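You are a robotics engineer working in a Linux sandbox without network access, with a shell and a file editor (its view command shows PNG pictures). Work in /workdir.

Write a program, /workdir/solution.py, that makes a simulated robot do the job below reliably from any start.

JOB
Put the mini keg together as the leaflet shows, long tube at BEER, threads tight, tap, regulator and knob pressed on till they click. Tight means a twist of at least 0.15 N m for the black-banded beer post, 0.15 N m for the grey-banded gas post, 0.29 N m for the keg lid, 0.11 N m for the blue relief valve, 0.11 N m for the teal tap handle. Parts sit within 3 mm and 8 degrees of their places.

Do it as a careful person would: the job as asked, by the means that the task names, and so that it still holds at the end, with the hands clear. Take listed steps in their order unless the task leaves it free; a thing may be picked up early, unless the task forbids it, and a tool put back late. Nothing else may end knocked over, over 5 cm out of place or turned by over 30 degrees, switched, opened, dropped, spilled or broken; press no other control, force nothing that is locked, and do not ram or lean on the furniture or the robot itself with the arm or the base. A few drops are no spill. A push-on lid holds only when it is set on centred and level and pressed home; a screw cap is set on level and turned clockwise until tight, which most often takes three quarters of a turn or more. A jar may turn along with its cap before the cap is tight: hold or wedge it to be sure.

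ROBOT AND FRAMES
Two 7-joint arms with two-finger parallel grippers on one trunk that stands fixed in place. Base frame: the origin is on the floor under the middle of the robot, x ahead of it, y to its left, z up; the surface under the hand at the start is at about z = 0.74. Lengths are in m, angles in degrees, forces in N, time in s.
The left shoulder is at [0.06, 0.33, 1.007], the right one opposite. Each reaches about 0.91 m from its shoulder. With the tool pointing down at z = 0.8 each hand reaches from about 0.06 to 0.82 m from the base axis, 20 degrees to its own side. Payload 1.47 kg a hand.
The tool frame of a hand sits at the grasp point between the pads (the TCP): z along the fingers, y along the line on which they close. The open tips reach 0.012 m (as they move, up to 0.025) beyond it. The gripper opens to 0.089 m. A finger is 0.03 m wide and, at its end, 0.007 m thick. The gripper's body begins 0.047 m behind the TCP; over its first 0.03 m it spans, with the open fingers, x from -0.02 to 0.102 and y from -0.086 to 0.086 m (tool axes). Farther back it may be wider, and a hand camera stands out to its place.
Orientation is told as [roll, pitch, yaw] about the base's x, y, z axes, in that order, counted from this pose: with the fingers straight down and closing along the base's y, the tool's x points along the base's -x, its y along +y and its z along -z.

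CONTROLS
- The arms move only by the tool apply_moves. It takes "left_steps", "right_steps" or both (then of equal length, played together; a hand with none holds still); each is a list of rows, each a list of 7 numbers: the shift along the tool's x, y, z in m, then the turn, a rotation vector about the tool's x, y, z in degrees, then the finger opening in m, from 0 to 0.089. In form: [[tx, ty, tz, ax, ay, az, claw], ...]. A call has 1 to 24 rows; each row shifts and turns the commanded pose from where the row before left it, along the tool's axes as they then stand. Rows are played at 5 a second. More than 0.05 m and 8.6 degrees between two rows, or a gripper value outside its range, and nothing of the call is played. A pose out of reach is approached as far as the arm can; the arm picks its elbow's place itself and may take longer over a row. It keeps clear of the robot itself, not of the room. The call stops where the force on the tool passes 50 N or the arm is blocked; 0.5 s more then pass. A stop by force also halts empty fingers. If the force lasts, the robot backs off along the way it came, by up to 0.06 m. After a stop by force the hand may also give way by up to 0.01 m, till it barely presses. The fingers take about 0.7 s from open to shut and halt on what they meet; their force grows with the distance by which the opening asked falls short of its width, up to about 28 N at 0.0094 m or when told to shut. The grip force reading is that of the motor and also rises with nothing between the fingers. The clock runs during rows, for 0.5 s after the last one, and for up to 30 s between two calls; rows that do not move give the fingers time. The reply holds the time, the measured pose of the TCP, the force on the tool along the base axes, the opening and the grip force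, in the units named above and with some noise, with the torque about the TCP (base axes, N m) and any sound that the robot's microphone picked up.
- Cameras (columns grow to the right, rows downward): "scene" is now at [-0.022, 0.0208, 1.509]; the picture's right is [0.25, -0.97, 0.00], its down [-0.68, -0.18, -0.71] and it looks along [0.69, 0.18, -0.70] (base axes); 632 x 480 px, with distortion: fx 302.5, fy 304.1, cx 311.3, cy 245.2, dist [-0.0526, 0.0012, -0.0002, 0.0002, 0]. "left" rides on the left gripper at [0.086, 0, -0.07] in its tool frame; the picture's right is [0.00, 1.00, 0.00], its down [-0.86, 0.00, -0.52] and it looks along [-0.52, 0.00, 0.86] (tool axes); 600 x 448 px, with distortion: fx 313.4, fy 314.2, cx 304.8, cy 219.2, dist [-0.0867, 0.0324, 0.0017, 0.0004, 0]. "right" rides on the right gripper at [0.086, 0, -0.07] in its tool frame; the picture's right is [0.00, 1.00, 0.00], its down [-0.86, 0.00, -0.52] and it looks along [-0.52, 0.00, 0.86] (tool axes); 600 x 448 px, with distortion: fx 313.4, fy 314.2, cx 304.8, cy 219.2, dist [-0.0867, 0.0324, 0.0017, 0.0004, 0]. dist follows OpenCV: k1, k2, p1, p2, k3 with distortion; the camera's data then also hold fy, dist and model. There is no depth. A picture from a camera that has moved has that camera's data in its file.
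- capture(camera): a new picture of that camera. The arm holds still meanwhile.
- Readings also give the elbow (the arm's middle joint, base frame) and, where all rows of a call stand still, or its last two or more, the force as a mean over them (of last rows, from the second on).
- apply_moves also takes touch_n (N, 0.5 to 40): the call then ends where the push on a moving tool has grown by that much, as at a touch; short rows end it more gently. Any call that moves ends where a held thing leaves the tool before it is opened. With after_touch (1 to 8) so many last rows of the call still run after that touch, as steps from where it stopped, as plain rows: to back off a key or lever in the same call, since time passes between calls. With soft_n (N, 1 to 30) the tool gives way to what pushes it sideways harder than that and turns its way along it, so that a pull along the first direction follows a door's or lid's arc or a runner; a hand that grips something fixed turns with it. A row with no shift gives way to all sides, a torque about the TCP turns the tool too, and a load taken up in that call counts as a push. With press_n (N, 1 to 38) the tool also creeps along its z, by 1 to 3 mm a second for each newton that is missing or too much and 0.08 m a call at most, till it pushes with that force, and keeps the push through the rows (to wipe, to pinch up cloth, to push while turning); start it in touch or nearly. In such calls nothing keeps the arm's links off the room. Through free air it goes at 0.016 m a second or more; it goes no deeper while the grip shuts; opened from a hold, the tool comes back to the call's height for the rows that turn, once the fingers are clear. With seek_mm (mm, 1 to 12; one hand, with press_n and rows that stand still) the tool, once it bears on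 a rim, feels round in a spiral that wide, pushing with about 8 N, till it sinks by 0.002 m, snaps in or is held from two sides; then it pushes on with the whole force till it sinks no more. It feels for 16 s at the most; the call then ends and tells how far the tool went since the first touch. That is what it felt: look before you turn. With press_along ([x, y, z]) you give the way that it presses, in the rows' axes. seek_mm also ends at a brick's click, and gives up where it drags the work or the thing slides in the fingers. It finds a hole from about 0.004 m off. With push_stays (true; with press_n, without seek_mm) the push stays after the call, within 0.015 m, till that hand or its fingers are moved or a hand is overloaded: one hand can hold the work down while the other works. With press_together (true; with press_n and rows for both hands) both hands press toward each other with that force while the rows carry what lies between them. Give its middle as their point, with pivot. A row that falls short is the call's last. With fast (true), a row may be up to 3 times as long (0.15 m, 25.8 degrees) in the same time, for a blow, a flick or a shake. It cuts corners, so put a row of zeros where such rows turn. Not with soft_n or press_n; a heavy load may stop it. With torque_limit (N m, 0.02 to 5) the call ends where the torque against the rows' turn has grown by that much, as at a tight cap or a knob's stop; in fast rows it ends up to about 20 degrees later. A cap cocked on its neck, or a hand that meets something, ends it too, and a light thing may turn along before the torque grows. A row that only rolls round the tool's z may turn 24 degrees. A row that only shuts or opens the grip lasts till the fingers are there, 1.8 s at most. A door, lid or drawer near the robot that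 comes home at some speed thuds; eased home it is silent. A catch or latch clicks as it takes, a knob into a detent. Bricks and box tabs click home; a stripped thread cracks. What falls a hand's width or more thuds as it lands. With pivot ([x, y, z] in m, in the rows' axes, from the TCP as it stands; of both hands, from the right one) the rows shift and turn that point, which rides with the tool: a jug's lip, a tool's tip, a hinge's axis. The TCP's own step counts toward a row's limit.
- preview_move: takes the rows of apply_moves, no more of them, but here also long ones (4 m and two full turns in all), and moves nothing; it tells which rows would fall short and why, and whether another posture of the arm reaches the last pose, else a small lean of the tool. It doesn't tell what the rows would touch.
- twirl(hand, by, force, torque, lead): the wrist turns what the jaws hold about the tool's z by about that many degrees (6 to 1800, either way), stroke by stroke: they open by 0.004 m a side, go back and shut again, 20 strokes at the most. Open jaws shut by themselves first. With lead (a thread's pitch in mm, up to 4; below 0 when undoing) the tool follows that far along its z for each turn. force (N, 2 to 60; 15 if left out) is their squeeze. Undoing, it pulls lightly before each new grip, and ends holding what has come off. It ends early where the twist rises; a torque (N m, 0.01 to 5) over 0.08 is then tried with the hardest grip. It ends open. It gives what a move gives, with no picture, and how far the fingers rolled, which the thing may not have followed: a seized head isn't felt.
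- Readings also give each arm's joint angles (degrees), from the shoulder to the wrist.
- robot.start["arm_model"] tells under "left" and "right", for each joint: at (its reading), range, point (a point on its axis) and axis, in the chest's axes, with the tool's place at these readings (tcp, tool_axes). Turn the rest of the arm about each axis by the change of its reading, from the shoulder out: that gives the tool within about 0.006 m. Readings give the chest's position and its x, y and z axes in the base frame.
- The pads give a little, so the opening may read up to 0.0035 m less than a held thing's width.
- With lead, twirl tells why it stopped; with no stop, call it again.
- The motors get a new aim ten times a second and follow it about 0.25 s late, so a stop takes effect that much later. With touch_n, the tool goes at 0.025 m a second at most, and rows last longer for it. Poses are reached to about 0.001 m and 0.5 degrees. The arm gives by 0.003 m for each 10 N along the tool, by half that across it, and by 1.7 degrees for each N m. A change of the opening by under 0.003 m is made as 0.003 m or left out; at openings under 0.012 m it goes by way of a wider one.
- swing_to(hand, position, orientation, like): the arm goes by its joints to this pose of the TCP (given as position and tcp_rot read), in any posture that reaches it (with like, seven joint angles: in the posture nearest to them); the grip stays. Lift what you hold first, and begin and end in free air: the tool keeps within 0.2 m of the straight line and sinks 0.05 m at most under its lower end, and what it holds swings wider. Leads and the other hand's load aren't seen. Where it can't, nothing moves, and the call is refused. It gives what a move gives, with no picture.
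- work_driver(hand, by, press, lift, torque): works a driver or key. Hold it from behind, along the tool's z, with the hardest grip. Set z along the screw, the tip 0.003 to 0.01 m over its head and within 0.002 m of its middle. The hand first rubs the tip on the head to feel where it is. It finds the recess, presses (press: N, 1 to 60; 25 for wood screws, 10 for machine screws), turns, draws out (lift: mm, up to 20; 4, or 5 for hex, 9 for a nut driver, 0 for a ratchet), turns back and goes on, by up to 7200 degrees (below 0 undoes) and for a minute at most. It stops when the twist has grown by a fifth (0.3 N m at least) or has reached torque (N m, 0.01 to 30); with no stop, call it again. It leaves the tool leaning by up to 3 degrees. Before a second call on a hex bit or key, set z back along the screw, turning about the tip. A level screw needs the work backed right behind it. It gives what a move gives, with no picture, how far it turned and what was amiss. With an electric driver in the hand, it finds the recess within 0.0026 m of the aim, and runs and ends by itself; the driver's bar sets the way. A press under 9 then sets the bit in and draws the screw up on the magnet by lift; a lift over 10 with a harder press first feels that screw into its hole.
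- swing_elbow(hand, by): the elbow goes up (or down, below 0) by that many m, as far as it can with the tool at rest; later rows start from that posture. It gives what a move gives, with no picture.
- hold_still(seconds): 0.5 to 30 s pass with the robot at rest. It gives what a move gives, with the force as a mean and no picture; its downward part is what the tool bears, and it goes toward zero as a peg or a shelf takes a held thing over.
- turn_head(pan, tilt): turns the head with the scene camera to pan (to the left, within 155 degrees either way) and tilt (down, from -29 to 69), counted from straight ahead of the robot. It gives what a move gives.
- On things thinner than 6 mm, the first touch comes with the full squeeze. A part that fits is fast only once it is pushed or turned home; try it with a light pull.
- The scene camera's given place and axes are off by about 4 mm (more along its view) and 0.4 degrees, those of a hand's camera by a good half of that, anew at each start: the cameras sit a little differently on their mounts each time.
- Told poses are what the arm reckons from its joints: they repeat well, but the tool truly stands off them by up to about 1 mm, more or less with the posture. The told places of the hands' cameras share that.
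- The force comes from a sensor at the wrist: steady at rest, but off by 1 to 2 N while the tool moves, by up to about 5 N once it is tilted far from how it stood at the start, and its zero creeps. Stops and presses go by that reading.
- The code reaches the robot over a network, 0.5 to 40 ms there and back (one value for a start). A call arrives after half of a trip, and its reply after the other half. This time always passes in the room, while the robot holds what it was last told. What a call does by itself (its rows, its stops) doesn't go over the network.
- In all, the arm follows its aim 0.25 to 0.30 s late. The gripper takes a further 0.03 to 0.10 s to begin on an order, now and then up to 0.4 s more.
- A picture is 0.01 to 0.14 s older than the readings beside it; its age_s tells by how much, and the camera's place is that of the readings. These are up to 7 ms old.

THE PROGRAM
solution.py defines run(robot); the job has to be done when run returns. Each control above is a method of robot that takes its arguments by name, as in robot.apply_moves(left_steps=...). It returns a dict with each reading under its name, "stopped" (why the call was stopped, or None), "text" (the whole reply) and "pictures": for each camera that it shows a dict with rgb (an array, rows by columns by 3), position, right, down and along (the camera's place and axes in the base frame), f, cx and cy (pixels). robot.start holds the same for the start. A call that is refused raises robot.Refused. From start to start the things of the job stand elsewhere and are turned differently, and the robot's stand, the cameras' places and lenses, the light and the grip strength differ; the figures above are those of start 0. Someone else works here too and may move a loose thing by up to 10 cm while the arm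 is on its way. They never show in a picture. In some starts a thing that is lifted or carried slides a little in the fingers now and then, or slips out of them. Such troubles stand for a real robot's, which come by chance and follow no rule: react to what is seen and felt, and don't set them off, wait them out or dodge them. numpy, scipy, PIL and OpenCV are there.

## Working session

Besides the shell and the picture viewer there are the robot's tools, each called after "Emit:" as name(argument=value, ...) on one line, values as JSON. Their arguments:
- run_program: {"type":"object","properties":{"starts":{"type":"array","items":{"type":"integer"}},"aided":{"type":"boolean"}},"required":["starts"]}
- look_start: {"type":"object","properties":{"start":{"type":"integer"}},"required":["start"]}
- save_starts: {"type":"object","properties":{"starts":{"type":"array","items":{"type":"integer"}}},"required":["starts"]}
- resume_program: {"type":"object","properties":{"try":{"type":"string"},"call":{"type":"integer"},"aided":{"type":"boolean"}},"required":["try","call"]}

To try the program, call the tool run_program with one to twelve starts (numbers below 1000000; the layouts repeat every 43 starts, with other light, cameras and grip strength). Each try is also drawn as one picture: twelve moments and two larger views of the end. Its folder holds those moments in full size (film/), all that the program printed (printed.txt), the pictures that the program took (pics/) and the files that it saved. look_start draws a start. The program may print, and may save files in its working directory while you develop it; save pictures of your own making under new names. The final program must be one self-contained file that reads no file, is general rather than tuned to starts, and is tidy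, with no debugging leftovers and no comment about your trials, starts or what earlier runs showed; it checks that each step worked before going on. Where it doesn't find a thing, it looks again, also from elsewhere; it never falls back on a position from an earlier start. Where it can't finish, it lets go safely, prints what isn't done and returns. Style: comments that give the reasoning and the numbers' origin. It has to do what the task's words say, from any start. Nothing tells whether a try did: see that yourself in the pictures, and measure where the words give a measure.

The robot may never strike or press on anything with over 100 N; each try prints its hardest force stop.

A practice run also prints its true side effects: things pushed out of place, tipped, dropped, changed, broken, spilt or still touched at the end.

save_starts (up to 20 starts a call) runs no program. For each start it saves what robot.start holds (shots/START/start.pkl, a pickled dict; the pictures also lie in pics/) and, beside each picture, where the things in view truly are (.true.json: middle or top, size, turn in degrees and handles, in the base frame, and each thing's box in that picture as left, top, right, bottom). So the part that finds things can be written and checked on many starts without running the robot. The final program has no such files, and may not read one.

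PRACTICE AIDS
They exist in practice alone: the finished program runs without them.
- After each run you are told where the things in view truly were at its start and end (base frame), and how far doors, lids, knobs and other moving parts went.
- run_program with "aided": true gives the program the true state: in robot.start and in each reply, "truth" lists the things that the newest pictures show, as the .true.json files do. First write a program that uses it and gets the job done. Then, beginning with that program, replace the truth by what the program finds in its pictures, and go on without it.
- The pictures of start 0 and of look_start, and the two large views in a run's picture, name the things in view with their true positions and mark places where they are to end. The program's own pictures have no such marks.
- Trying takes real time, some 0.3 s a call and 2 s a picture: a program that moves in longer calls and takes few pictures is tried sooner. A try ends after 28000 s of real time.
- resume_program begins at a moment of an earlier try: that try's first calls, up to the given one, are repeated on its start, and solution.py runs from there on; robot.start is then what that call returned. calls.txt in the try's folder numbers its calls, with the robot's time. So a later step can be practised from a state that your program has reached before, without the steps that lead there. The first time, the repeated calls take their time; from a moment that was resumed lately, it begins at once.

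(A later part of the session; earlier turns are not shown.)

```bash
cd /workdir && cat src/b3_hand.py src/c_view.py
```

```text
# ---------------------------------------------------------------------------------------------- the hand
# A pose is x, y, z of the TCP, the heading of the side that bears the camera, and the tilt of the
# fingers from straight down toward that heading. So the fingers always close along a level line.

CAMERA = np.array([0.086, 0.0, -0.07])
CAMERA_AXES = np.array([[0, 1, 0], [-0.856, 0, -0.517], [-0.517, 0, 0.856]]).T  # right, down, along
SHUT_TIP = np.array([0.015, 0.0, 0.0224])  # the middle of the shut fingers' front edge, as the camera sees it
REACH = 0.638  # of the 0.648 that upper arm and forearm span
WRIST = 163  # how far the last joint may be planned to turn
TILTS = (-35.5, 65.5)  # beyond these the camera or the box on the back comes lower than the finger tips


def tool_axes(heading, tilt):
    ahead, angle = level(heading), np.radians(tilt)[..., None]
    x, z = np.cos(angle) * ahead + np.sin(angle) * UP, np.sin(angle) * ahead - np.cos(angle) * UP
    return np.stack([x, np.cross(z, x), z], -1)


def axes_of(poses):
    return tool_axes(poses[..., 3], poses[..., 4])


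def shifted(poses, shift):
    return poses + np.append(shift, [0, 0])


def tip_depth(gap):
    """How far the finger tips reach beyond the TCP: they ride on 55 mm links, 12 mm beyond it when open."""
    return np.sqrt(0.055 ** 2 - (gap / 2 - 0.009) ** 2) - 0.030


def finger_boxes(gap):
    """The fingers as boxes (low corner, high corner) in the tool frame, measured from the pad's face and tip."""
    boxes = []
    for half, inner, outer, back, front in ((15, 0, 7, 10, 0), (15, 0, 11, 38, 10), (14, 1, 22, 48, 38),
                                            (14, 3, 36, 59, 48), (10, 3, 49, 85, 59)):
        box = np.array([[-half, inner, -back], [half, outer, -front]]) * MM + [0, gap / 2, tip_depth(gap)]
        boxes += [box, np.sort(box * [1, -1, 1], axis=0)]
    return boxes


# The gripper's body in two steps, the box on its back, the camera and its bracket, the round wrist as a cross.
BODY_BOXES = np.array([[[-23, -53, -85], [23, 53, -46]], [[-30, -50, -180], [30, 50, -85]],
                       [[-55, -16, -118], [-30, 16, -80]], [[76, -14, -97], [110, 14, -64]],
                       [[40, -6, -120], [76, 6, -96]], [[-39, -16, -290], [39, 16, -130]],
                       [[-28, -30, -290], [28, 30, -180]]]) * MM


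def corners(box):
    return mesh(*box.T)


@lru_cache(None)
def hand_points(gap):
    """Points over the hand's surface, closer together than a part is wide where it can meet one."""
    points = []
    for box in finger_boxes(gap) + list(BODY_BOXES):
        spacing = 0.016 if box[1, 2] > -0.07 else 0.028
        grid = mesh(*[np.linspace(low, high, 2 + int((high - low) / spacing)) for low, high in box.T])
        points.append(grid[((grid == box[0]) | (grid == box[1])).any(1)])
    return np.vstack(points)


def clearance(points, columns):
    """For each set of points, the least distance to the columns; below 0 inside one."""
    least = np.full(len(points), 0.1)
    x, y, z = np.moveaxis(points.astype(np.float32), -1, 0)
    lowest = z.min(1)
    for x0, y0, x1, y1, radius, top in columns:
        near = np.flatnonzero(lowest < top + 0.04)
        dx, dy, run_x, run_y = x[near] - x0, y[near] - y0, x1 - x0, y1 - y0
        share = np.clip((dx * run_x + dy * run_y) / (run_x ** 2 + run_y ** 2 + 1e-9), 0, 1)
        beside, above = np.hypot(dx - share * run_x, dy - share * run_y) - radius, z[near] - top
        distance = np.hypot(beside.clip(0), above.clip(0)) + np.maximum(beside, above).clip(None, 0)
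        least[near] = np.minimum(least[near], distance.min(1))
    return least


class Hold:
    """A part in the frame of a hand that takes it with this tilt. The part leans toward
    the hand's heading, and its spout or gauge is turned from that heading."""

    def __init__(self, kind, tilt, grip=None, turn=None, lean=0.0):
        shape, (self.width, self.lowest) = SHAPES[kind], np.multiply(grip or GRIPS[kind], MM)
        # Open, the pads leave 7 mm to each side. From the rise on, the tips are over the part and its foot shows.
        self.opening = self.width + 0.014
        self.rise = max(0.035, shape.height - self.lowest + 0.015)
        self.clear = shape.height - self.lowest + 0.003  # the least rise that takes the tips off the part
        up, back = tool_axes(0.0, tilt).T @ UP, tool_axes(0.0, tilt + lean).T
        axis, nose = back @ UP, None if turn is None else back @ level(turn)
        if abs(axis @ up) > 0.5:
            # A tilted pad takes the part near its lower corner: 15 mm over that, the axis is as far from its side as from its tip.
            way = -1 if tilt < 0 else 1
            ahead, corner = way * tool_axes(0.0, tilt)[0], np.array([-0.015 * way, WALL * shape.ring, tip_depth(self.width)])
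            foot = corner + ahead * 0.015 * np.tan(np.radians(45 - abs(tilt))) - up * (self.lowest - shape.foot_height(lean))
        else:
            tips = mesh([-0.015, 0.015], [0], [tip_depth(self.width)])
            offset = (shape.radius_at(self.lowest + 0.02) - self.width / 2) * nose[1] if kind == "regulator" else 0
            foot = np.linalg.solve([axis, up, [0, 1, 0]], [(tips @ axis).min() - self.lowest,
                                                           (tips @ up).min() - shape.radius / 6 + shape.foot_height(lean), offset])
        self.piece = Piece(kind, foot, axis, nose)

    @property
    def tilt(self):
        """The hand's tilt at which the part is upright."""
        return np.degrees(np.arctan2(self.piece.axis[0], -self.piece.axis[2]))

    def heading(self, nose):
        """The hand's heading at which the upright part's nose points that way."""
        return bearing(nose) - bearing(tool_axes(0.0, self.tilt) @ self.piece.nose)

    def poses(self, feet, headings, leans=0.0):
        """The hand's poses that put the part on these feet."""
        tilts = wrap(np.full(len(headings), self.tilt) - leans)
        return np.column_stack([feet - tool_axes(headings, tilts) @ self.piece.foot, headings, tilts])

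    def choices(self, piece):
        """All poses of the hand in which the held part is where that one is."""
        if piece.lying:
            return self.poses(piece.foot, piece.heading + np.array([0, 180.0]), piece.lean * np.array([1, -1]))
        headings = np.arange(0, 360, 7.5) if self.piece.nose is None else np.array([self.heading(piece.nose)])
        return self.poses(piece.foot, headings, piece.lean)


# ---------------------------------------------------------------------------------------------- pictures

WOOD = np.array([0.22, -0.5])


class View:
    """One picture, freed of its distortion, with maps of edge direction and of paint."""

    def __init__(self, picture, mount=np.zeros(6), hand=None, cast=np.zeros(2)):
        self.hand = hand  # position and axes of the tool that bears the camera
        self.cast = cast  # the tint of bare metal, as this camera sees it in this light
        self.focal = np.array([picture["f"], picture.get("fy", picture["f"])])
        self.centre = np.array([picture["cx"], picture["cy"]])
        # A hand camera's told place is up to 3 mm at odds with the told TCP, by which the arm is steered.
        position, axes = (hand[0] + hand[1] @ CAMERA, hand[1] @ CAMERA_AXES) if hand else (
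            np.array(picture["position"], float), np.column_stack([picture["right"], picture["down"], picture["along"]]))
        left, _, right = np.linalg.svd(axes)
        self.told = position, left @ right
        self.remount(mount)
        lens = np.array([[self.focal[0], 0, self.centre[0]], [0, self.focal[1], self.centre[1]], [0, 0, 1]])
        size = picture["rgb"].shape[1::-1]
        maps = cv2.initUndistortRectifyMap(lens, np.array(picture.get("dist", np.zeros(5))), None, lens, size, cv2.CV_32F)
        self.rgb = cv2.remap(picture["rgb"], *maps, cv2.INTER_CUBIC, borderMode=cv2.BORDER_REPLICATE).astype(np.float32)
        self.open = np.ones(self.rgb.shape[:2], np.float32)
        self.edges = {False: self.edge_map(1.0), True: self.edge_map(0.0)}
        logs = np.log(cv2.GaussianBlur(self.rgb, (0, 0), 0.7).clip(0) + 4)
        self.light, self.tint = logs.max(2), logs[..., ::2] - logs[..., 1:2]  # red and blue over green

    def remount(self, mount):
        """Applies the mount's error: a shift and a turn in the camera's own axes."""
        position, axes = self.told
        self.position = position + axes @ mount[:3]
        self.axes = axes @ Rotation.from_rotvec(mount[3:]).as_matrix()

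    def edge_map(self, blur):
        """Edge direction as a doubled-angle vector whose length saturates with the relative contrast."""
        smooth = cv2.GaussianBlur(self.rgb, (0, 0), 0.7)
        local = cv2.GaussianBlur(self.rgb.mean(2), (0, 0), 3)[..., None] + 12
        gx, gy = (cv2.Scharr(smooth, cv2.CV_32F, *d, scale=1 / 32) / local for d in ((1, 0), (0, 1)))
        tensor = np.dstack([(gx * gx - gy * gy).sum(2), 2 * (gx * gy).sum(2), (gx * gx + gy * gy).sum(2)])
        if blur:
            tensor = cv2.GaussianBlur(tensor, (0, 0), blur)
        power = tensor[..., 2:] + 1e-9
        return tensor[..., :2] / (np.sqrt(power) * (np.sqrt(power) + 0.12) if not blur else power + 0.08 ** 2)

    @cached_property
    def detail(self):
        """The light without its slow changes."""
        return self.light - cv2.GaussianBlur(self.light, (0, 0), 6)

    @cached_property
    def paints(self):
        """How much each pixel looks like each of PAINTS. The wood's tint lies at about WOOD from that of
        bare metal, less where it shines; so its tint, like the light, is taken from the surroundings."""
        def surroundings(image, scale):
            small = cv2.resize(image * scale, None, fx=0.25, fy=0.25).clip(0, 255).astype(np.uint8)
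            return cv2.resize(cv2.medianBlur(small, 25), image.shape[::-1]) / np.float32(scale)

        def ramp(value, low, high):
            return np.clip((value - low) / (high - low), 0, 1)

        light, (red, blue) = self.light - surroundings(self.light, 45), np.moveaxis(self.tint - self.cast, 2, 0).astype(np.float32)
        woody = (red * WOOD[0] + blue * WOOD[1]) / (WOOD @ WOOD)
        wood = np.maximum(surroundings(woody, 100), 0.6)
        plain = ramp(woody / wood, 0.7, 0.35) * ramp(blue, 0.55, 0.35) * ramp(abs(red), 0.3, 0.18)
        dark, pale = ramp(light, -0.45, -1.0), plain * ramp(light, -1.1, -0.7)
        return np.stack([plain * ramp(light, -1.8, -1.3), dark, np.maximum(plain, ramp(light, -0.2, -0.6) * ramp(red, 0.35, 0.25)),
                         pale, np.maximum(pale, dark), plain * ramp(light, -0.2, 0.15),
                         ramp(red, 0.55, 0.75), ramp(blue, 0.3, 0.55) * ramp(red, -0.15, -0.4),
                         ramp(red, -0.3, -0.6) * ramp(abs(blue - 0.1), 0.45, 0.25),
                         ramp(woody - wood, 0.5, 1.2) * ramp(light, -0.25, 0.05) * ramp(red, 0.42, 0.3)]).astype(np.float32)

    def hide(self, points):
        """Leaves the outline of these points out of all matching."""
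        cv2.fillConvexPoly(self.open, cv2.convexHull(self.project(points).clip(-5e3, 5e3).astype(np.int32)), 0)

    def hide_nose(self, piece):
        """Leaves out a spout or gauge that stands before its part's body; tells whether there is one."""
        noses = [shape.skin(foot, axis) for shape, foot, axis in piece.solids() if axis is piece.nose and axis @ unit(self.position - foot) > 0.2]
        for points in noses:
            self.hide(points)
        return bool(noses)

    def project(self, points):
        local = (points - self.position) @ self.axes
        return local[..., :2] / np.maximum(local[..., 2:], 1e-3) * self.focal + self.centre

    def ray(self, pixels):
        flat = (pixels - self.centre) / self.focal
        return np.concatenate([flat, np.ones_like(flat[..., :1])], -1) @ self.axes.T

    @staticmethod
    def sample(image, pixels):
        return cv2.remap(image, pixels.astype(np.float32), None, cv2.INTER_LINEAR)

    def frames(self, shape, feet, axes, fine):
        """Groups poses by the angle under which they are seen; yields their indices, frames and template."""
        sight = self.position - feet - axes * shape.height / 2
        distance = np.linalg.norm(sight, axis=1)
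        along = (sight * axes).sum(1)
        toward = unit(sight - axes * along[:, None] + 1e-9)
        frames = np.stack([toward, np.cross(axes, toward), axes], 1)
        angle = np.degrees(np.arccos(np.clip(along / distance, -1, 1)))
        # A fine search is local, so one template serves it and the score has no jumps.
        angle = np.full(len(feet), np.round(np.median(angle) / 2) * 2) if fine else np.round(angle / 8) * 8
        reach = round(float(np.median(distance)), 2) if fine else 0.3
        for value in np.unique(angle):
            group = np.flatnonzero(angle == value)
            for chunk in np.array_split(group, len(group) // 4000 + 1):
                yield chunk, frames[chunk], shape.template(value, reach, fine)

    def follows(self, points, tangents, fine, hidden_too=False):
        """For each set of points on lines: how well the picture's edges follow them (-1 to 1), and the share in view."""
        pixels = self.project(points)
        run = self.project(points + tangents) - pixels
        length = np.linalg.norm(run, axis=-1) + 1e-6
        shown = length if hidden_too else self.sample(self.open, pixels) * length
        edge = self.sample(self.edges[fine], pixels)
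        agree = edge[..., 0] * (run[..., 1] ** 2 - run[..., 0] ** 2) - 2 * edge[..., 1] * run[..., 0] * run[..., 1]
        return (agree / length ** 2 * shown).sum(1) / (shown.sum(1) + 1e-6), shown.sum(1) / length.sum(1)

    def match(self, shape, feet, axes, fine=False):
        """The same for the outline of a shape in each of many poses."""
        fit, seen = np.zeros(len(feet)), np.zeros(len(feet))
        for index, frames, (points, tangents, *_) in self.frames(shape, feet, np.broadcast_to(axes, feet.shape), fine):
            fit[index], seen[index] = self.follows(feet[index, None] + points @ frames, tangents @ frames, fine)
        return fit, seen

    def colour(self, shape, feet, axes):
        """For each pose, the share of the surface that has the right paint. Polished steel mirrors
        the wood from its sides, so it counts only where it faces up."""
        share = np.zeros(len(feet))
        height, width = self.open.shape
        for index, frames, (_, _, points, normals, paints) in self.frames(shape, feet, np.broadcast_to(axes, feet.shape), False):
            pixels = np.round(self.project(feet[index, None] + points @ frames)).astype(int)
            column, row = pixels[..., 0].clip(0, width - 1), pixels[..., 1].clip(0, height - 1)
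            weight = np.where((paints == 0) & (frames[:, :, 2] @ normals.T < 0.7), 0, self.open[row, column])
            weight *= (column == pixels[..., 0]) & (row == pixels[..., 1])
            share[index] = (self.paints[paints, row, column] * weight).sum(1) / (weight.sum(1) + 0.3)
        return share
```

```bash
cd /workdir && cat src/d_fit.py
```

```text
# ---------------------------------------------------------------------------------------------- finding things

def search(score, start, stages):
    """Grid searches, each round the best of the one before. A stage tells whether it uses the fine
    edges, then a span and a step for each parameter. Returns the best parameters and their score."""
    for fine, *ranges in stages:
        grid = start + mesh(*[around(*pair) for pair in ranges])
        values = score(grid, fine)
        start = grid[values.argmax()]
    return start, values.max()


def flat_stages(span, *still):
    """Stages for a search in x and y down to 0.1 mm; a pixel is about 0.5 mm at close range."""
    return [(fine, (reach, step), (reach, step), *still)
            for fine, reach, step in ((False, span, 0.7 * MM), (True, 1.2 * MM, 0.3 * MM), (True, 0.3 * MM, 0.1 * MM))]


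def locate(view, shape, foot, span, axis=UP):
    """The shape's place near that foot, at the same height, and how well it fits there."""
    def score(feet, fine):
        fit, seen = view.match(shape, feet, axis, fine)
        return fit * np.minimum(seen / 0.6, 1)
    return search(score, foot, flat_stages(span, (0, 1)))


def finger_tip(views):
    """The pixel at which the tip of the shut fingers shows, the same in all pictures of one hand."""
    points = SHUT_TIP + np.vstack([mesh([0], [-6.2, 6.2], np.arange(-13, 0, 2)), mesh([0], [-5.5, -4, -2.5, 2.5, 4, 5.5], [0])]) * MM
    tangents = np.array([[0, 0, 2]] * 14 + [[0, 2, 0]] * 6) * MM

    def score(shifts, fine):
        return sum(view.follows(view.hand[0] + (points + shifts[:, None]) @ view.hand[1].T, tangents @ view.hand[1].T, fine, True)[0]
                   for view in views)
    shift, _ = search(score, np.zeros(3), [(False, (0, 1), (0.007, 0.3 * MM), (0.011, 0.5 * MM)),
                                           (True, (0, 1), (0.5 * MM, 0.05 * MM), (MM, 0.1 * MM))])
    return views[0].project(views[0].hand[0] + views[0].hand[1] @ (SHUT_TIP + shift))


class Keg:
    """Where the keg stands (x, y and the way its back faces) and what is on it so far."""
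    # Points over its two labels, which are 36 by 20 mm. Nothing ever covers both, so it is followed by them.
    LABELS = np.vstack([mesh(around(0.011, 1.1 * MM), around(0.019, 1.2 * MM), [0]) + [-0.04, side * 0.055, 0] for side in (-1, 1)])

    def __init__(self):
        self.place = np.zeros(3)
        self.lettering = None  # how the labels look
        self.tops = {BEER: (PORT, DECK), MIDDLE: (NECK, DECK), GAS: (PORT, DECK)}  # shape and its foot's height

    def site(self, site, z, places=None):
        places = self.place if places is None else places
        return places * [1, 1, 0] + site * level(places[..., 2] + 90) + z * UP

    def columns(self):
        middle, back, left = self.site(MIDDLE, 0), level(self.place[2]), level(self.place[2] + 90)
        yield [*middle[:2], *middle[:2], 0.102, DECK]
        rim = middle + 0.0995 * level(np.arange(0, 361, 20.0))
        yield from ([*a[:2], *b[:2], 0.003, 0.908] for a, b in zip(rim, rim[1:]))
        yield [*(middle + 0.09 * back + 0.045 * left)[:2], *(middle + 0.09 * back - 0.045 * left)[:2], 0.014, 0.947]
        for site, (shape, z) in self.tops.items():
            yield [*self.site(site, 0)[:2], *self.site(site, 0)[:2], shape.radius, z + shape.height]

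    def deck(self):
        """Spots all over its free top, 4 mm apart."""
        middle = self.site(MIDDLE, DECK)
        spots = middle + square_grid(0.092, 0.004)
        return spots[(apart(spots, middle) < 0.094) & (clearance(spots[:, None] + 0.006 * UP, self.columns()) > 0.003)]

    def hides(self, eye, points):
        """Whether the lines of sight to these points run through the barrel."""
        middle, sight = self.site(MIDDLE, 0), eye - points
        below_top = np.clip((DECK - points[:, 2]) / sight[:, 2], 0, 1)
        nearest = ((middle - points) * sight)[:, :2].sum(1) / ((sight[:, :2] ** 2).sum(1) + 1e-9)
        return (apart(points + sight * np.clip(nearest, 0, below_top)[:, None], middle) < 0.102) & (below_top > 0)

    def add(self, step):
        if step.kind != "gasket":
            self.tops[step.site] = (FLANGE, DECK) if "tube" in step.kind else (SHAPES[step.kind], step.home)

    def spot(self, view):
        """Finds the barrel anywhere on the table in front of the robot, in the head's picture."""
        def score(feet, fine):
            fit, seen = view.match(BARREL, feet, UP, fine)
            return fit * seen
        foot, fit = search(score, np.array([0.6, 0, TABLE]),
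                           [(False, (0.27, 0.003), (0.4, 0.003), (0, 1)), (True, (0.003, MM), (0.003, MM), (0, 1))])
        self.place[:2] = foot[:2]
        return fit

    def fit(self, views, span, turn):
        """Fits its place, within that span and turn, to the outlines of its three openings."""
        def score(places, fine):
            fits = np.array([view.match(shape, self.site(site, z, places), UP, fine)
                             for view in views for site, (shape, z) in self.tops.items()])
            return fits.prod(1).sum(0) / (fits[:, 1].sum(0) + 0.5)
        self.place, _ = search(score, self.place, [(False, (span, 1.5 * MM), (span, 1.5 * MM), (turn, 1.5)),
                                                   (True, (1.2 * MM, 0.4 * MM), (1.2 * MM, 0.4 * MM), (1, 0.5))])

    def labels(self, view, places, every=1):
        """What the picture shows where the labels would be for each place, and how much of it is in view."""
        pixels = view.project(self.site(MIDDLE, DECK, places)[:, None] + self.LABELS[::every] @ level_frames(places[:, 2]))
        return view.sample(view.detail, pixels), view.sample(view.open, pixels)

    def learn(self, views):
        looks, shown = np.moveaxis([self.labels(view, self.place[None]) for view in views], 1, 0)
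        self.lettering = ((looks * shown).sum(0) / (shown.sum(0) + 0.1))[0]

    def follow(self, view, span, turn, least=0.6):
        """Finds the keg again within that span and turn, by the correlation of its labels with how they looked
        at first. That is over 0.9 where both show well, and under 0.8 at any wrong place. Tells whether it was seen."""
        def score(places, fine):
            scores, every = [], 1 if fine else 5
            for chunk in np.array_split(places, len(places) // 2000 + 1):
                (look, shown), known = self.labels(view, chunk, every), self.lettering[::every]
                power = np.maximum(shown @ known ** 2, 0.3 * known @ known) * ((shown * look ** 2).sum(1) + 1e-6)
                scores.append((shown * look) @ known / np.sqrt(power))
            return np.concatenate(scores)
        place, fit = search(score, self.place, [(False, (span, 1.5 * MM), (span, 1.5 * MM), (turn, 1.5))] + [
            (True, (3 * step * MM, step * MM), (3 * step * MM, step * MM), (min(turn, 3 * step), step)) for step in (0.45, 0.12)])
        self.seen = fit
        if fit > least:
            self.place = place
        return fit > least

    def cast(self, views):
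        """The tint of the bare plate before and behind the neck."""
        points = self.site(MIDDLE, DECK) + 0.05 * level(self.place[2] + np.append(around(45, 5), 180 + around(20, 5)))
        pixels = [view.project(points)[None] for view in views]
        return np.median(np.vstack([view.sample(view.tint, at)[view.sample(view.open, at) > 0.9] for view, at in zip(views, pixels)]), 0)

    def calibrate(self, views, tip):
        """Fits the keg's place together with the error of the camera's mount, which views from three
        sides and the pixel of the shut fingers' tip tell apart. The mount is off by some 3 mm and
        0.005 rad; the finger tip is good to half a pixel, the keg, through the arm's own errors, to one."""
        unknowns = np.append(np.zeros(6), self.place)
        for span in (0.009, 0.002):
            sightings = []
            for view in views:
                for site, (shape, z) in self.tops.items():
                    foot, fit = locate(view, shape, self.site(site, z), span)
                    if fit > 0.25:
                        sightings.append((view, site, z + shape.height, view.project(foot + UP * shape.height)))

            def misfit(x):
                for view in views:
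                    view.remount(x[:6])
                pixels = [view.project(self.site(site, z, x[6:])) - pixel for view, site, z, pixel in sightings]
                fingers = views[0].project(views[0].hand[0] + views[0].hand[1] @ SHUT_TIP) - tip
                return np.concatenate([np.ravel(pixels), fingers / 0.5, x[:3] / 0.003, x[3:6] / 0.005])

            if len(sightings) < 6:
                raise Mishap("the keg's openings were not seen")
            unknowns = least_squares(misfit, unknowns, x_scale=[MM] * 8 + [0.1], loss="soft_l1", f_scale=2).x
            misfit(unknowns)
            self.place = unknowns[6:]
        return unknowns[:6]


class Leaflet:
    """The leaflet, 0.42 wide, leans back by 30 degrees on a riser 0.1 high; parts can stand close to it.
    Its place is the middle of the riser's front edge and the way its back faces."""
    LINES = np.array([[[0, -0.22, 0.828], [0, 0.22, 0.828]], [[0.007, -0.21, 0.84], [0.007, 0.21, 0.84]],
                      [[0.007, -0.21, 0.84], [0.16, -0.21, 1.105]], [[0.007, 0.21, 0.84], [0.16, 0.21, 1.105]],
                      [[0.16, -0.21, 1.105], [0.16, 0.21, 1.105]]])

    def __init__(self):
        self.place = np.array([2.0, 0, 0])

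    def fit(self, views, start, span, turn):
        run = (self.LINES[:, 1] - self.LINES[:, 0]) / 20
        points = (self.LINES[:, :1] + run[:, None] * np.arange(0.5, 20)[:, None]).reshape(-1, 3)

        def score(places, fine):
            frames = level_frames(places[:, 2])
            world, tangents = (places * [1, 1, 0])[:, None] + points @ frames, np.repeat(run, 20, 0) @ frames
            fits = np.array([view.follows(world, tangents, fine) for view in views])
            return fits.prod(1).sum(0) / (fits[:, 1].sum(0) + 0.3)
        self.place, fit = search(score, start, [(False, (span, span / 16), (span, span / 16), (turn, turn / 8)),
                                                (True, (span / 16, span / 64), (span / 16, span / 64), (1, 0.5))])
        return fit

    def clearance(self, points):
        offset = points - self.place * [1, 1, 0]
        back, aside, z = offset @ level(self.place[2]), offset @ level(self.place[2] + 90), points[..., 2]
        face = np.maximum(np.maximum(-back, z - 1.105), (z - 0.84) * 0.5 - back * 0.866)
        return np.maximum(face, abs(aside) - 0.22).min(1)


def likeness(views, keg, kind, feet, axes=UP, noses=None):
    """How much the pictures look as if that part stood there: edge fit times paint, averaged over the
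    views that show the place. About 0.5 for the right part, under 0.25 for bare wood."""
    shape, axes = SHAPES[kind], np.broadcast_to(axes, feet.shape)

    def measure(view, near):
        fit, seen = view.match(shape, feet[near], axes[near])
        fit *= np.minimum(seen / 0.6, 1)
        fit *= view.colour(shape, feet[near], axes[near])
        if noses is None:
            return fit
        nose, out, height = NOSES[kind]
        roots = (feet + axes * height + noses * out)[near]
        more, shown = view.match(nose, roots, noses[near])
        return fit * (0.7 + 1.2 * more * shown * (0.3 + 0.7 * view.colour(nose, roots, noses[near])))
    return averaged(views, keg, feet + 0.8 * shape.height * axes, measure)


def averaged(views, keg, points, measure):
    """The mean of a measure over the views that show each point. The measure takes a view and the points' indices."""
    total, count = np.zeros(len(points)), np.full(len(points), 0.3)
    for view in views:
        pixels = view.project(points)
        near = np.flatnonzero(((pixels > 4) & (pixels < np.subtract(view.open.shape[::-1], 5))).all(1))
        near = near[(view.open[tuple(pixels[near].T[::-1].astype(int))] > 0) & ~keg.hides(view.position, points[near])]
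        if len(near):
            total[near] += measure(view, near)
            count[near] += 1
    return total / count


def occupied(views, keg, spots):
    """The spots over which, at the height of a lying part, most views show something else than wood."""
    points = spots + 0.009 * UP

    def painted(view, near):
        return cv2.dilate(view.paints.max(0), np.ones((5, 5)))[tuple(view.project(points[near]).T[::-1].astype(int))]
    return spots[averaged(views, keg, points, painted) > 0.5]


def sightings(views, keg, kind, spots, lean):
    """The likeliest places among the spots for a part that leans that far, each with its score."""
    shape = SHAPES[kind]
    headings = np.arange(0, 360, np.degrees(0.008 / shape.height)) if lean % 180 else [0]
    places = np.column_stack([np.repeat(spots, len(headings), 0), np.tile(headings, len(spots))])
    feet, axes, _ = resting(kind, places, lean)
    paint = averaged(views, keg, feet + 0.8 * shape.height * axes, lambda view, near: view.colour(shape, feet[near], axes[near]))
    places, found = places[paint > 0.25], []
    if not len(places):
        return found
    scores = likeness(views, keg, kind, *resting(kind, places, lean)[:2])
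    places = (places[np.argsort(-scores)[:400], None] + mesh([-MM, MM], [-MM, MM], [0], [0])).reshape(-1, 4)
    scores = likeness(views, keg, kind, *resting(kind, places, lean)[:2])
    while len(found) < 4 and scores.max() > 0.05:
        place = places[scores.argmax()]
        scores[(apart(places, place) < 0.015) & (abs(wrap(places[:, 3] - place[3])) < 90)] = 0
        found.append(refit(views, keg, Piece.at(kind, place, lean), 0.002))
    return found


def way_up(view, piece):
    """A standing part the way up that a close picture shows. Its foot has a rim that its top lacks: that of its bore or its stem."""
    shape, under, out = piece.shape, piece.place[:3], level(np.arange(0, 360, 10.0))
    foot, _ = locate(view, shape, under + shape.height * UP, 0.006, -UP)
    rims = foot + square_grid(1.5 * MM, 0.3 * MM)[:, None] + out * (shape.bores[0] or shape.radius_at(MM))
    view.rim = view.follows(rims, np.cross(UP, out) * MM, True)[0].max()
    if view.rim > 0.35:
        return Piece(piece.kind, foot, -UP)
    return piece if piece.upright else Piece(piece.kind, locate(view, shape, under, 0.006)[0])


def pallor(views, keg, post):
    """How much of a post's band looks pale. The grey one is as dark as the black one on its shaded side, but over
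    all sides it gives 0.25 or more from afar and 0.65 from close by, where the black one stays under 0.2."""
    def measure(view, _):
        foot, _ = locate(view, POST, post.foot, 1.4 * MM, post.axis)
        _, frames, _ = next(view.frames(POST, foot[None], post.axis[None], True))
        band = np.vstack([0.011 * level(around(100, 10)) + z * UP for z in (0.021, 0.024)])
        return view.sample(view.paints[PAINTS.index("pale")], view.project(foot + band @ frames[0])[None]).mean()
    return averaged(views, keg, post.middle[None], measure)[0]


def share_out(found, kinds):
    """Gives each kind one of the sighted things, so that the scores' sum is highest. Returns scores and parts."""
    things, scores, pieces = [], np.zeros((len(kinds), len(found))), {}
    for score, piece in sorted(found, key=lambda pair: -pair[0]):
        core = piece.foot + piece.axis * np.linspace(0, piece.shape.height, 9)[:, None]
        same = [index for index, other in enumerate(things) if clearance(core[None], other.columns())[0] < piece.shape.radius / 2]
        things += [] if same else [piece]
        thing = same[0] if same else len(things) - 1
        for row in np.flatnonzero(np.array(kinds) == piece.kind):
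            if (row, thing) not in pieces:
                scores[row, thing], pieces[row, thing] = score, piece
    return [(scores[pair], pieces[pair]) for pair in zip(*linear_sum_assignment(-scores)) if pair in pieces]


def hole_area(view, top):
    """How many square millimetres within 6.5 mm of that point are much darker than the steel round them."""
    disc = square_grid(0.007, 0.5 * MM)
    light = view.sample(view.light, view.project(top + disc[apart(disc, np.zeros(3)) < 0.0065])[None])[0]
    return np.clip((np.percentile(light, 80) - light - 0.7) / 0.4, 0, 1).sum() * 0.25


def part_on(view, keg, step):
    """The part as it stands on its place, or None. It has to show in outline and paint, and about as well as what it covers.
    A tube shows by the hole, which it narrows from some 50 to 25 square millimetres; a poppet by its white cap over that hole."""
    below, height = keg.tops[step.site]
    shape, home = (FLANGE, DECK) if "tube" in step.kind else (SHAPES[step.kind], step.home)
    offsets = mesh(around(1.5 * MM, 0.5 * MM), around(1.5 * MM, 0.5 * MM), np.arange(0, 0.012, MM))
    feet = keg.site(step.site, home) + offsets
    fits = view.match(shape, feet, UP, True)[0] - 10 * offsets[:, 2] - 30 * apart(offsets, np.zeros(3))
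    fit, foot = fits.max(), feet[fits.argmax()]
    paint = view.colour(shape, foot[None], UP)[0]
    covered = locate(view, below, keg.site(step.site, height), MM)[1] if below.radius < shape.radius + 1.5 * MM else 0
    keg.seen = (fit, paint, covered, hole_area(view, foot + shape.height * UP))
    if "tube" in step.kind:
        there = fit > 0.27 and hole_area(view, foot + shape.height * UP) < 40
    else:
        there = paint > 0.85 if step.kind == "poppet" else fit * paint > 0.1 and fit > covered - 0.12
    return Piece(step.kind, foot + (step.home - home) * UP) if there else None


def gasket_on(view, keg, step):
    """The gasket round the neck as a picture from the side shows it, or None. It has 1 mm of play. So it lies flat,
    or wedges at about 13 degrees, or hangs on the neck's rim, the steeper the farther it is off toward its low side."""
    shape, (neck, _) = SHAPES[step.kind], locate(view, NECK, keg.site(MIDDLE, DECK), 1.4 * MM)
    view.hide(neck + NECK.height * UP + (NECK.radius + MM) * level(np.arange(0, 360, 15.0)))
    x, y, low, lean = mesh(around(MM, 0.5 * MM), around(MM, 0.5 * MM), np.arange(0, 360, 15.0), [0, 13, 16, 18, 20]).T
    sine, off = np.sin(np.radians(lean))[:, None], (lean[:, None] - 16).clip(0) * MM
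    axes = level(low) * sine + UP * np.sqrt(1 - sine ** 2)
    feet = neck + np.column_stack([x, y, shape.radius * sine]) + level(low) * (off - sine * shape.height / 2)
    fits, paint = view.match(shape, feet, axes)[0], view.colour(shape, feet, axes)
    best = (fits * paint).argmax()
    keg.seen = (fits[best], paint[best], (fits*paint)[lean == 0].max(), (fits*paint)[lean > 0].max())
    return Piece(step.kind, feet[best], axes[best]) if paint[best] > 0.5 else None


def in_hand(view, hold):
    """The held part as the picture shows it, in the tool frame. The pads keep it in their middle, but it can tip
    between them, and a tube, which hangs by its thin flange, can lean either way. The picture tells how far the part
    is off across the line of sight. The first millimetre of that is the grip's own error; more means that it slid down."""
    (position, axes), held = view.hand, hold.piece
    along, height = unit(np.cross(held.axis, [0, 1, 0])), hold.lowest + 0.005
    hangs = "tube" in held.kind
    view.hide_nose(held.moved(axes, position))
    across = along if hangs else unit(np.cross([0, 1, 0], held.middle - CAMERA))

    def posed(x):
        axis = Rotation.from_rotvec(np.outer(x[:, 1], [0, 1, 0]) + np.outer(x[:, 2], along), degrees=True).apply(held.axis)
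        return held.foot + np.outer(x[:, 0], across) + (held.axis - axis) * height, axis

    def score(x, fine):
        feet, axis = posed(x)
        feet = position + feet @ axes.T
        fit, seen = view.match(held.shape, feet, axis @ axes.T, fine)
        if hangs:  # a tube's end is little of its outline, but it alone tells the lean toward the camera
            out = level(np.linspace(-60, 60, 7)) @ [unit(along * along[0]), [0, 1, 0], [0, 0, 0]] @ axes.T
            fit += 0.3 * view.follows(feet[:, None] + 3.8 * MM * out, np.cross(axes @ held.axis, out) * MM, fine)[0]
        return fit * (seen if hangs else np.minimum(seen / 0.6, 1)) - 0.02 * (abs(x[:, 0]) / 0.002 + np.hypot(x[:, 1], x[:, 2]).clip(0, 12) / 2)
    coarse = [(0.003, 0.5 * MM), (8, 0.4), (8, 0.4)] if hangs else [(0.006, 0.5 * MM), (36, 1.5), (0, 1)]
    best, fit = search(score, np.zeros(3), [(False, *coarse), (True, *[(min(span, step), step / 3) for span, step in coarse])])
    (foot,), (axis,) = posed(best[None])
    if held.shape.ring:  # its wall is drawn to the pads' middle from any side
        foot = foot - across * best[0]
    elif not hangs:
        sideways, downward = along @ across, -held.axis @ across
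        slide = max(best[0] - sideways * MM, 0) * max(downward, 0) / (downward ** 2 + 0.05)
        foot += along * (best[0] - slide * downward) * sideways / (sideways ** 2 + 0.1) - held.axis * slide - across * best[0]
    view.fit = fit
    return Piece(held.kind, foot, axis, held.nose) if fit > 0.2 else held


def refit(views, keg, piece, span, turn=180):
    """Fits a part's place within that span and turn. Returns its score and the part."""
    def score(places, fine, nosed=True):
        feet, axes, noses = resting(piece.kind, places, piece.lean)
        return likeness(views, keg, piece.kind, feet, axes, noses if nosed else None)

    def stage(reach, step, *heading):
        return False, (reach, step), (reach, step), (0, 1), heading
    if piece.lying:
        place, fit = search(score, piece.place, [stage(span, MM, min(turn, 15), 3), stage(MM, 0.5 * MM, 2, 1)])
    else:
        place, fit = search(lambda places, fine: score(places, fine, False), piece.place, [stage(span, 0.7 * MM, 0, 1)])
        if piece.nose is not None:
            place, fit = search(score, place, [stage(MM, MM, turn, 4), stage(0, 1, 3, 1)])
    return fit, Piece.at(piece.kind, place, piece.lean)
```

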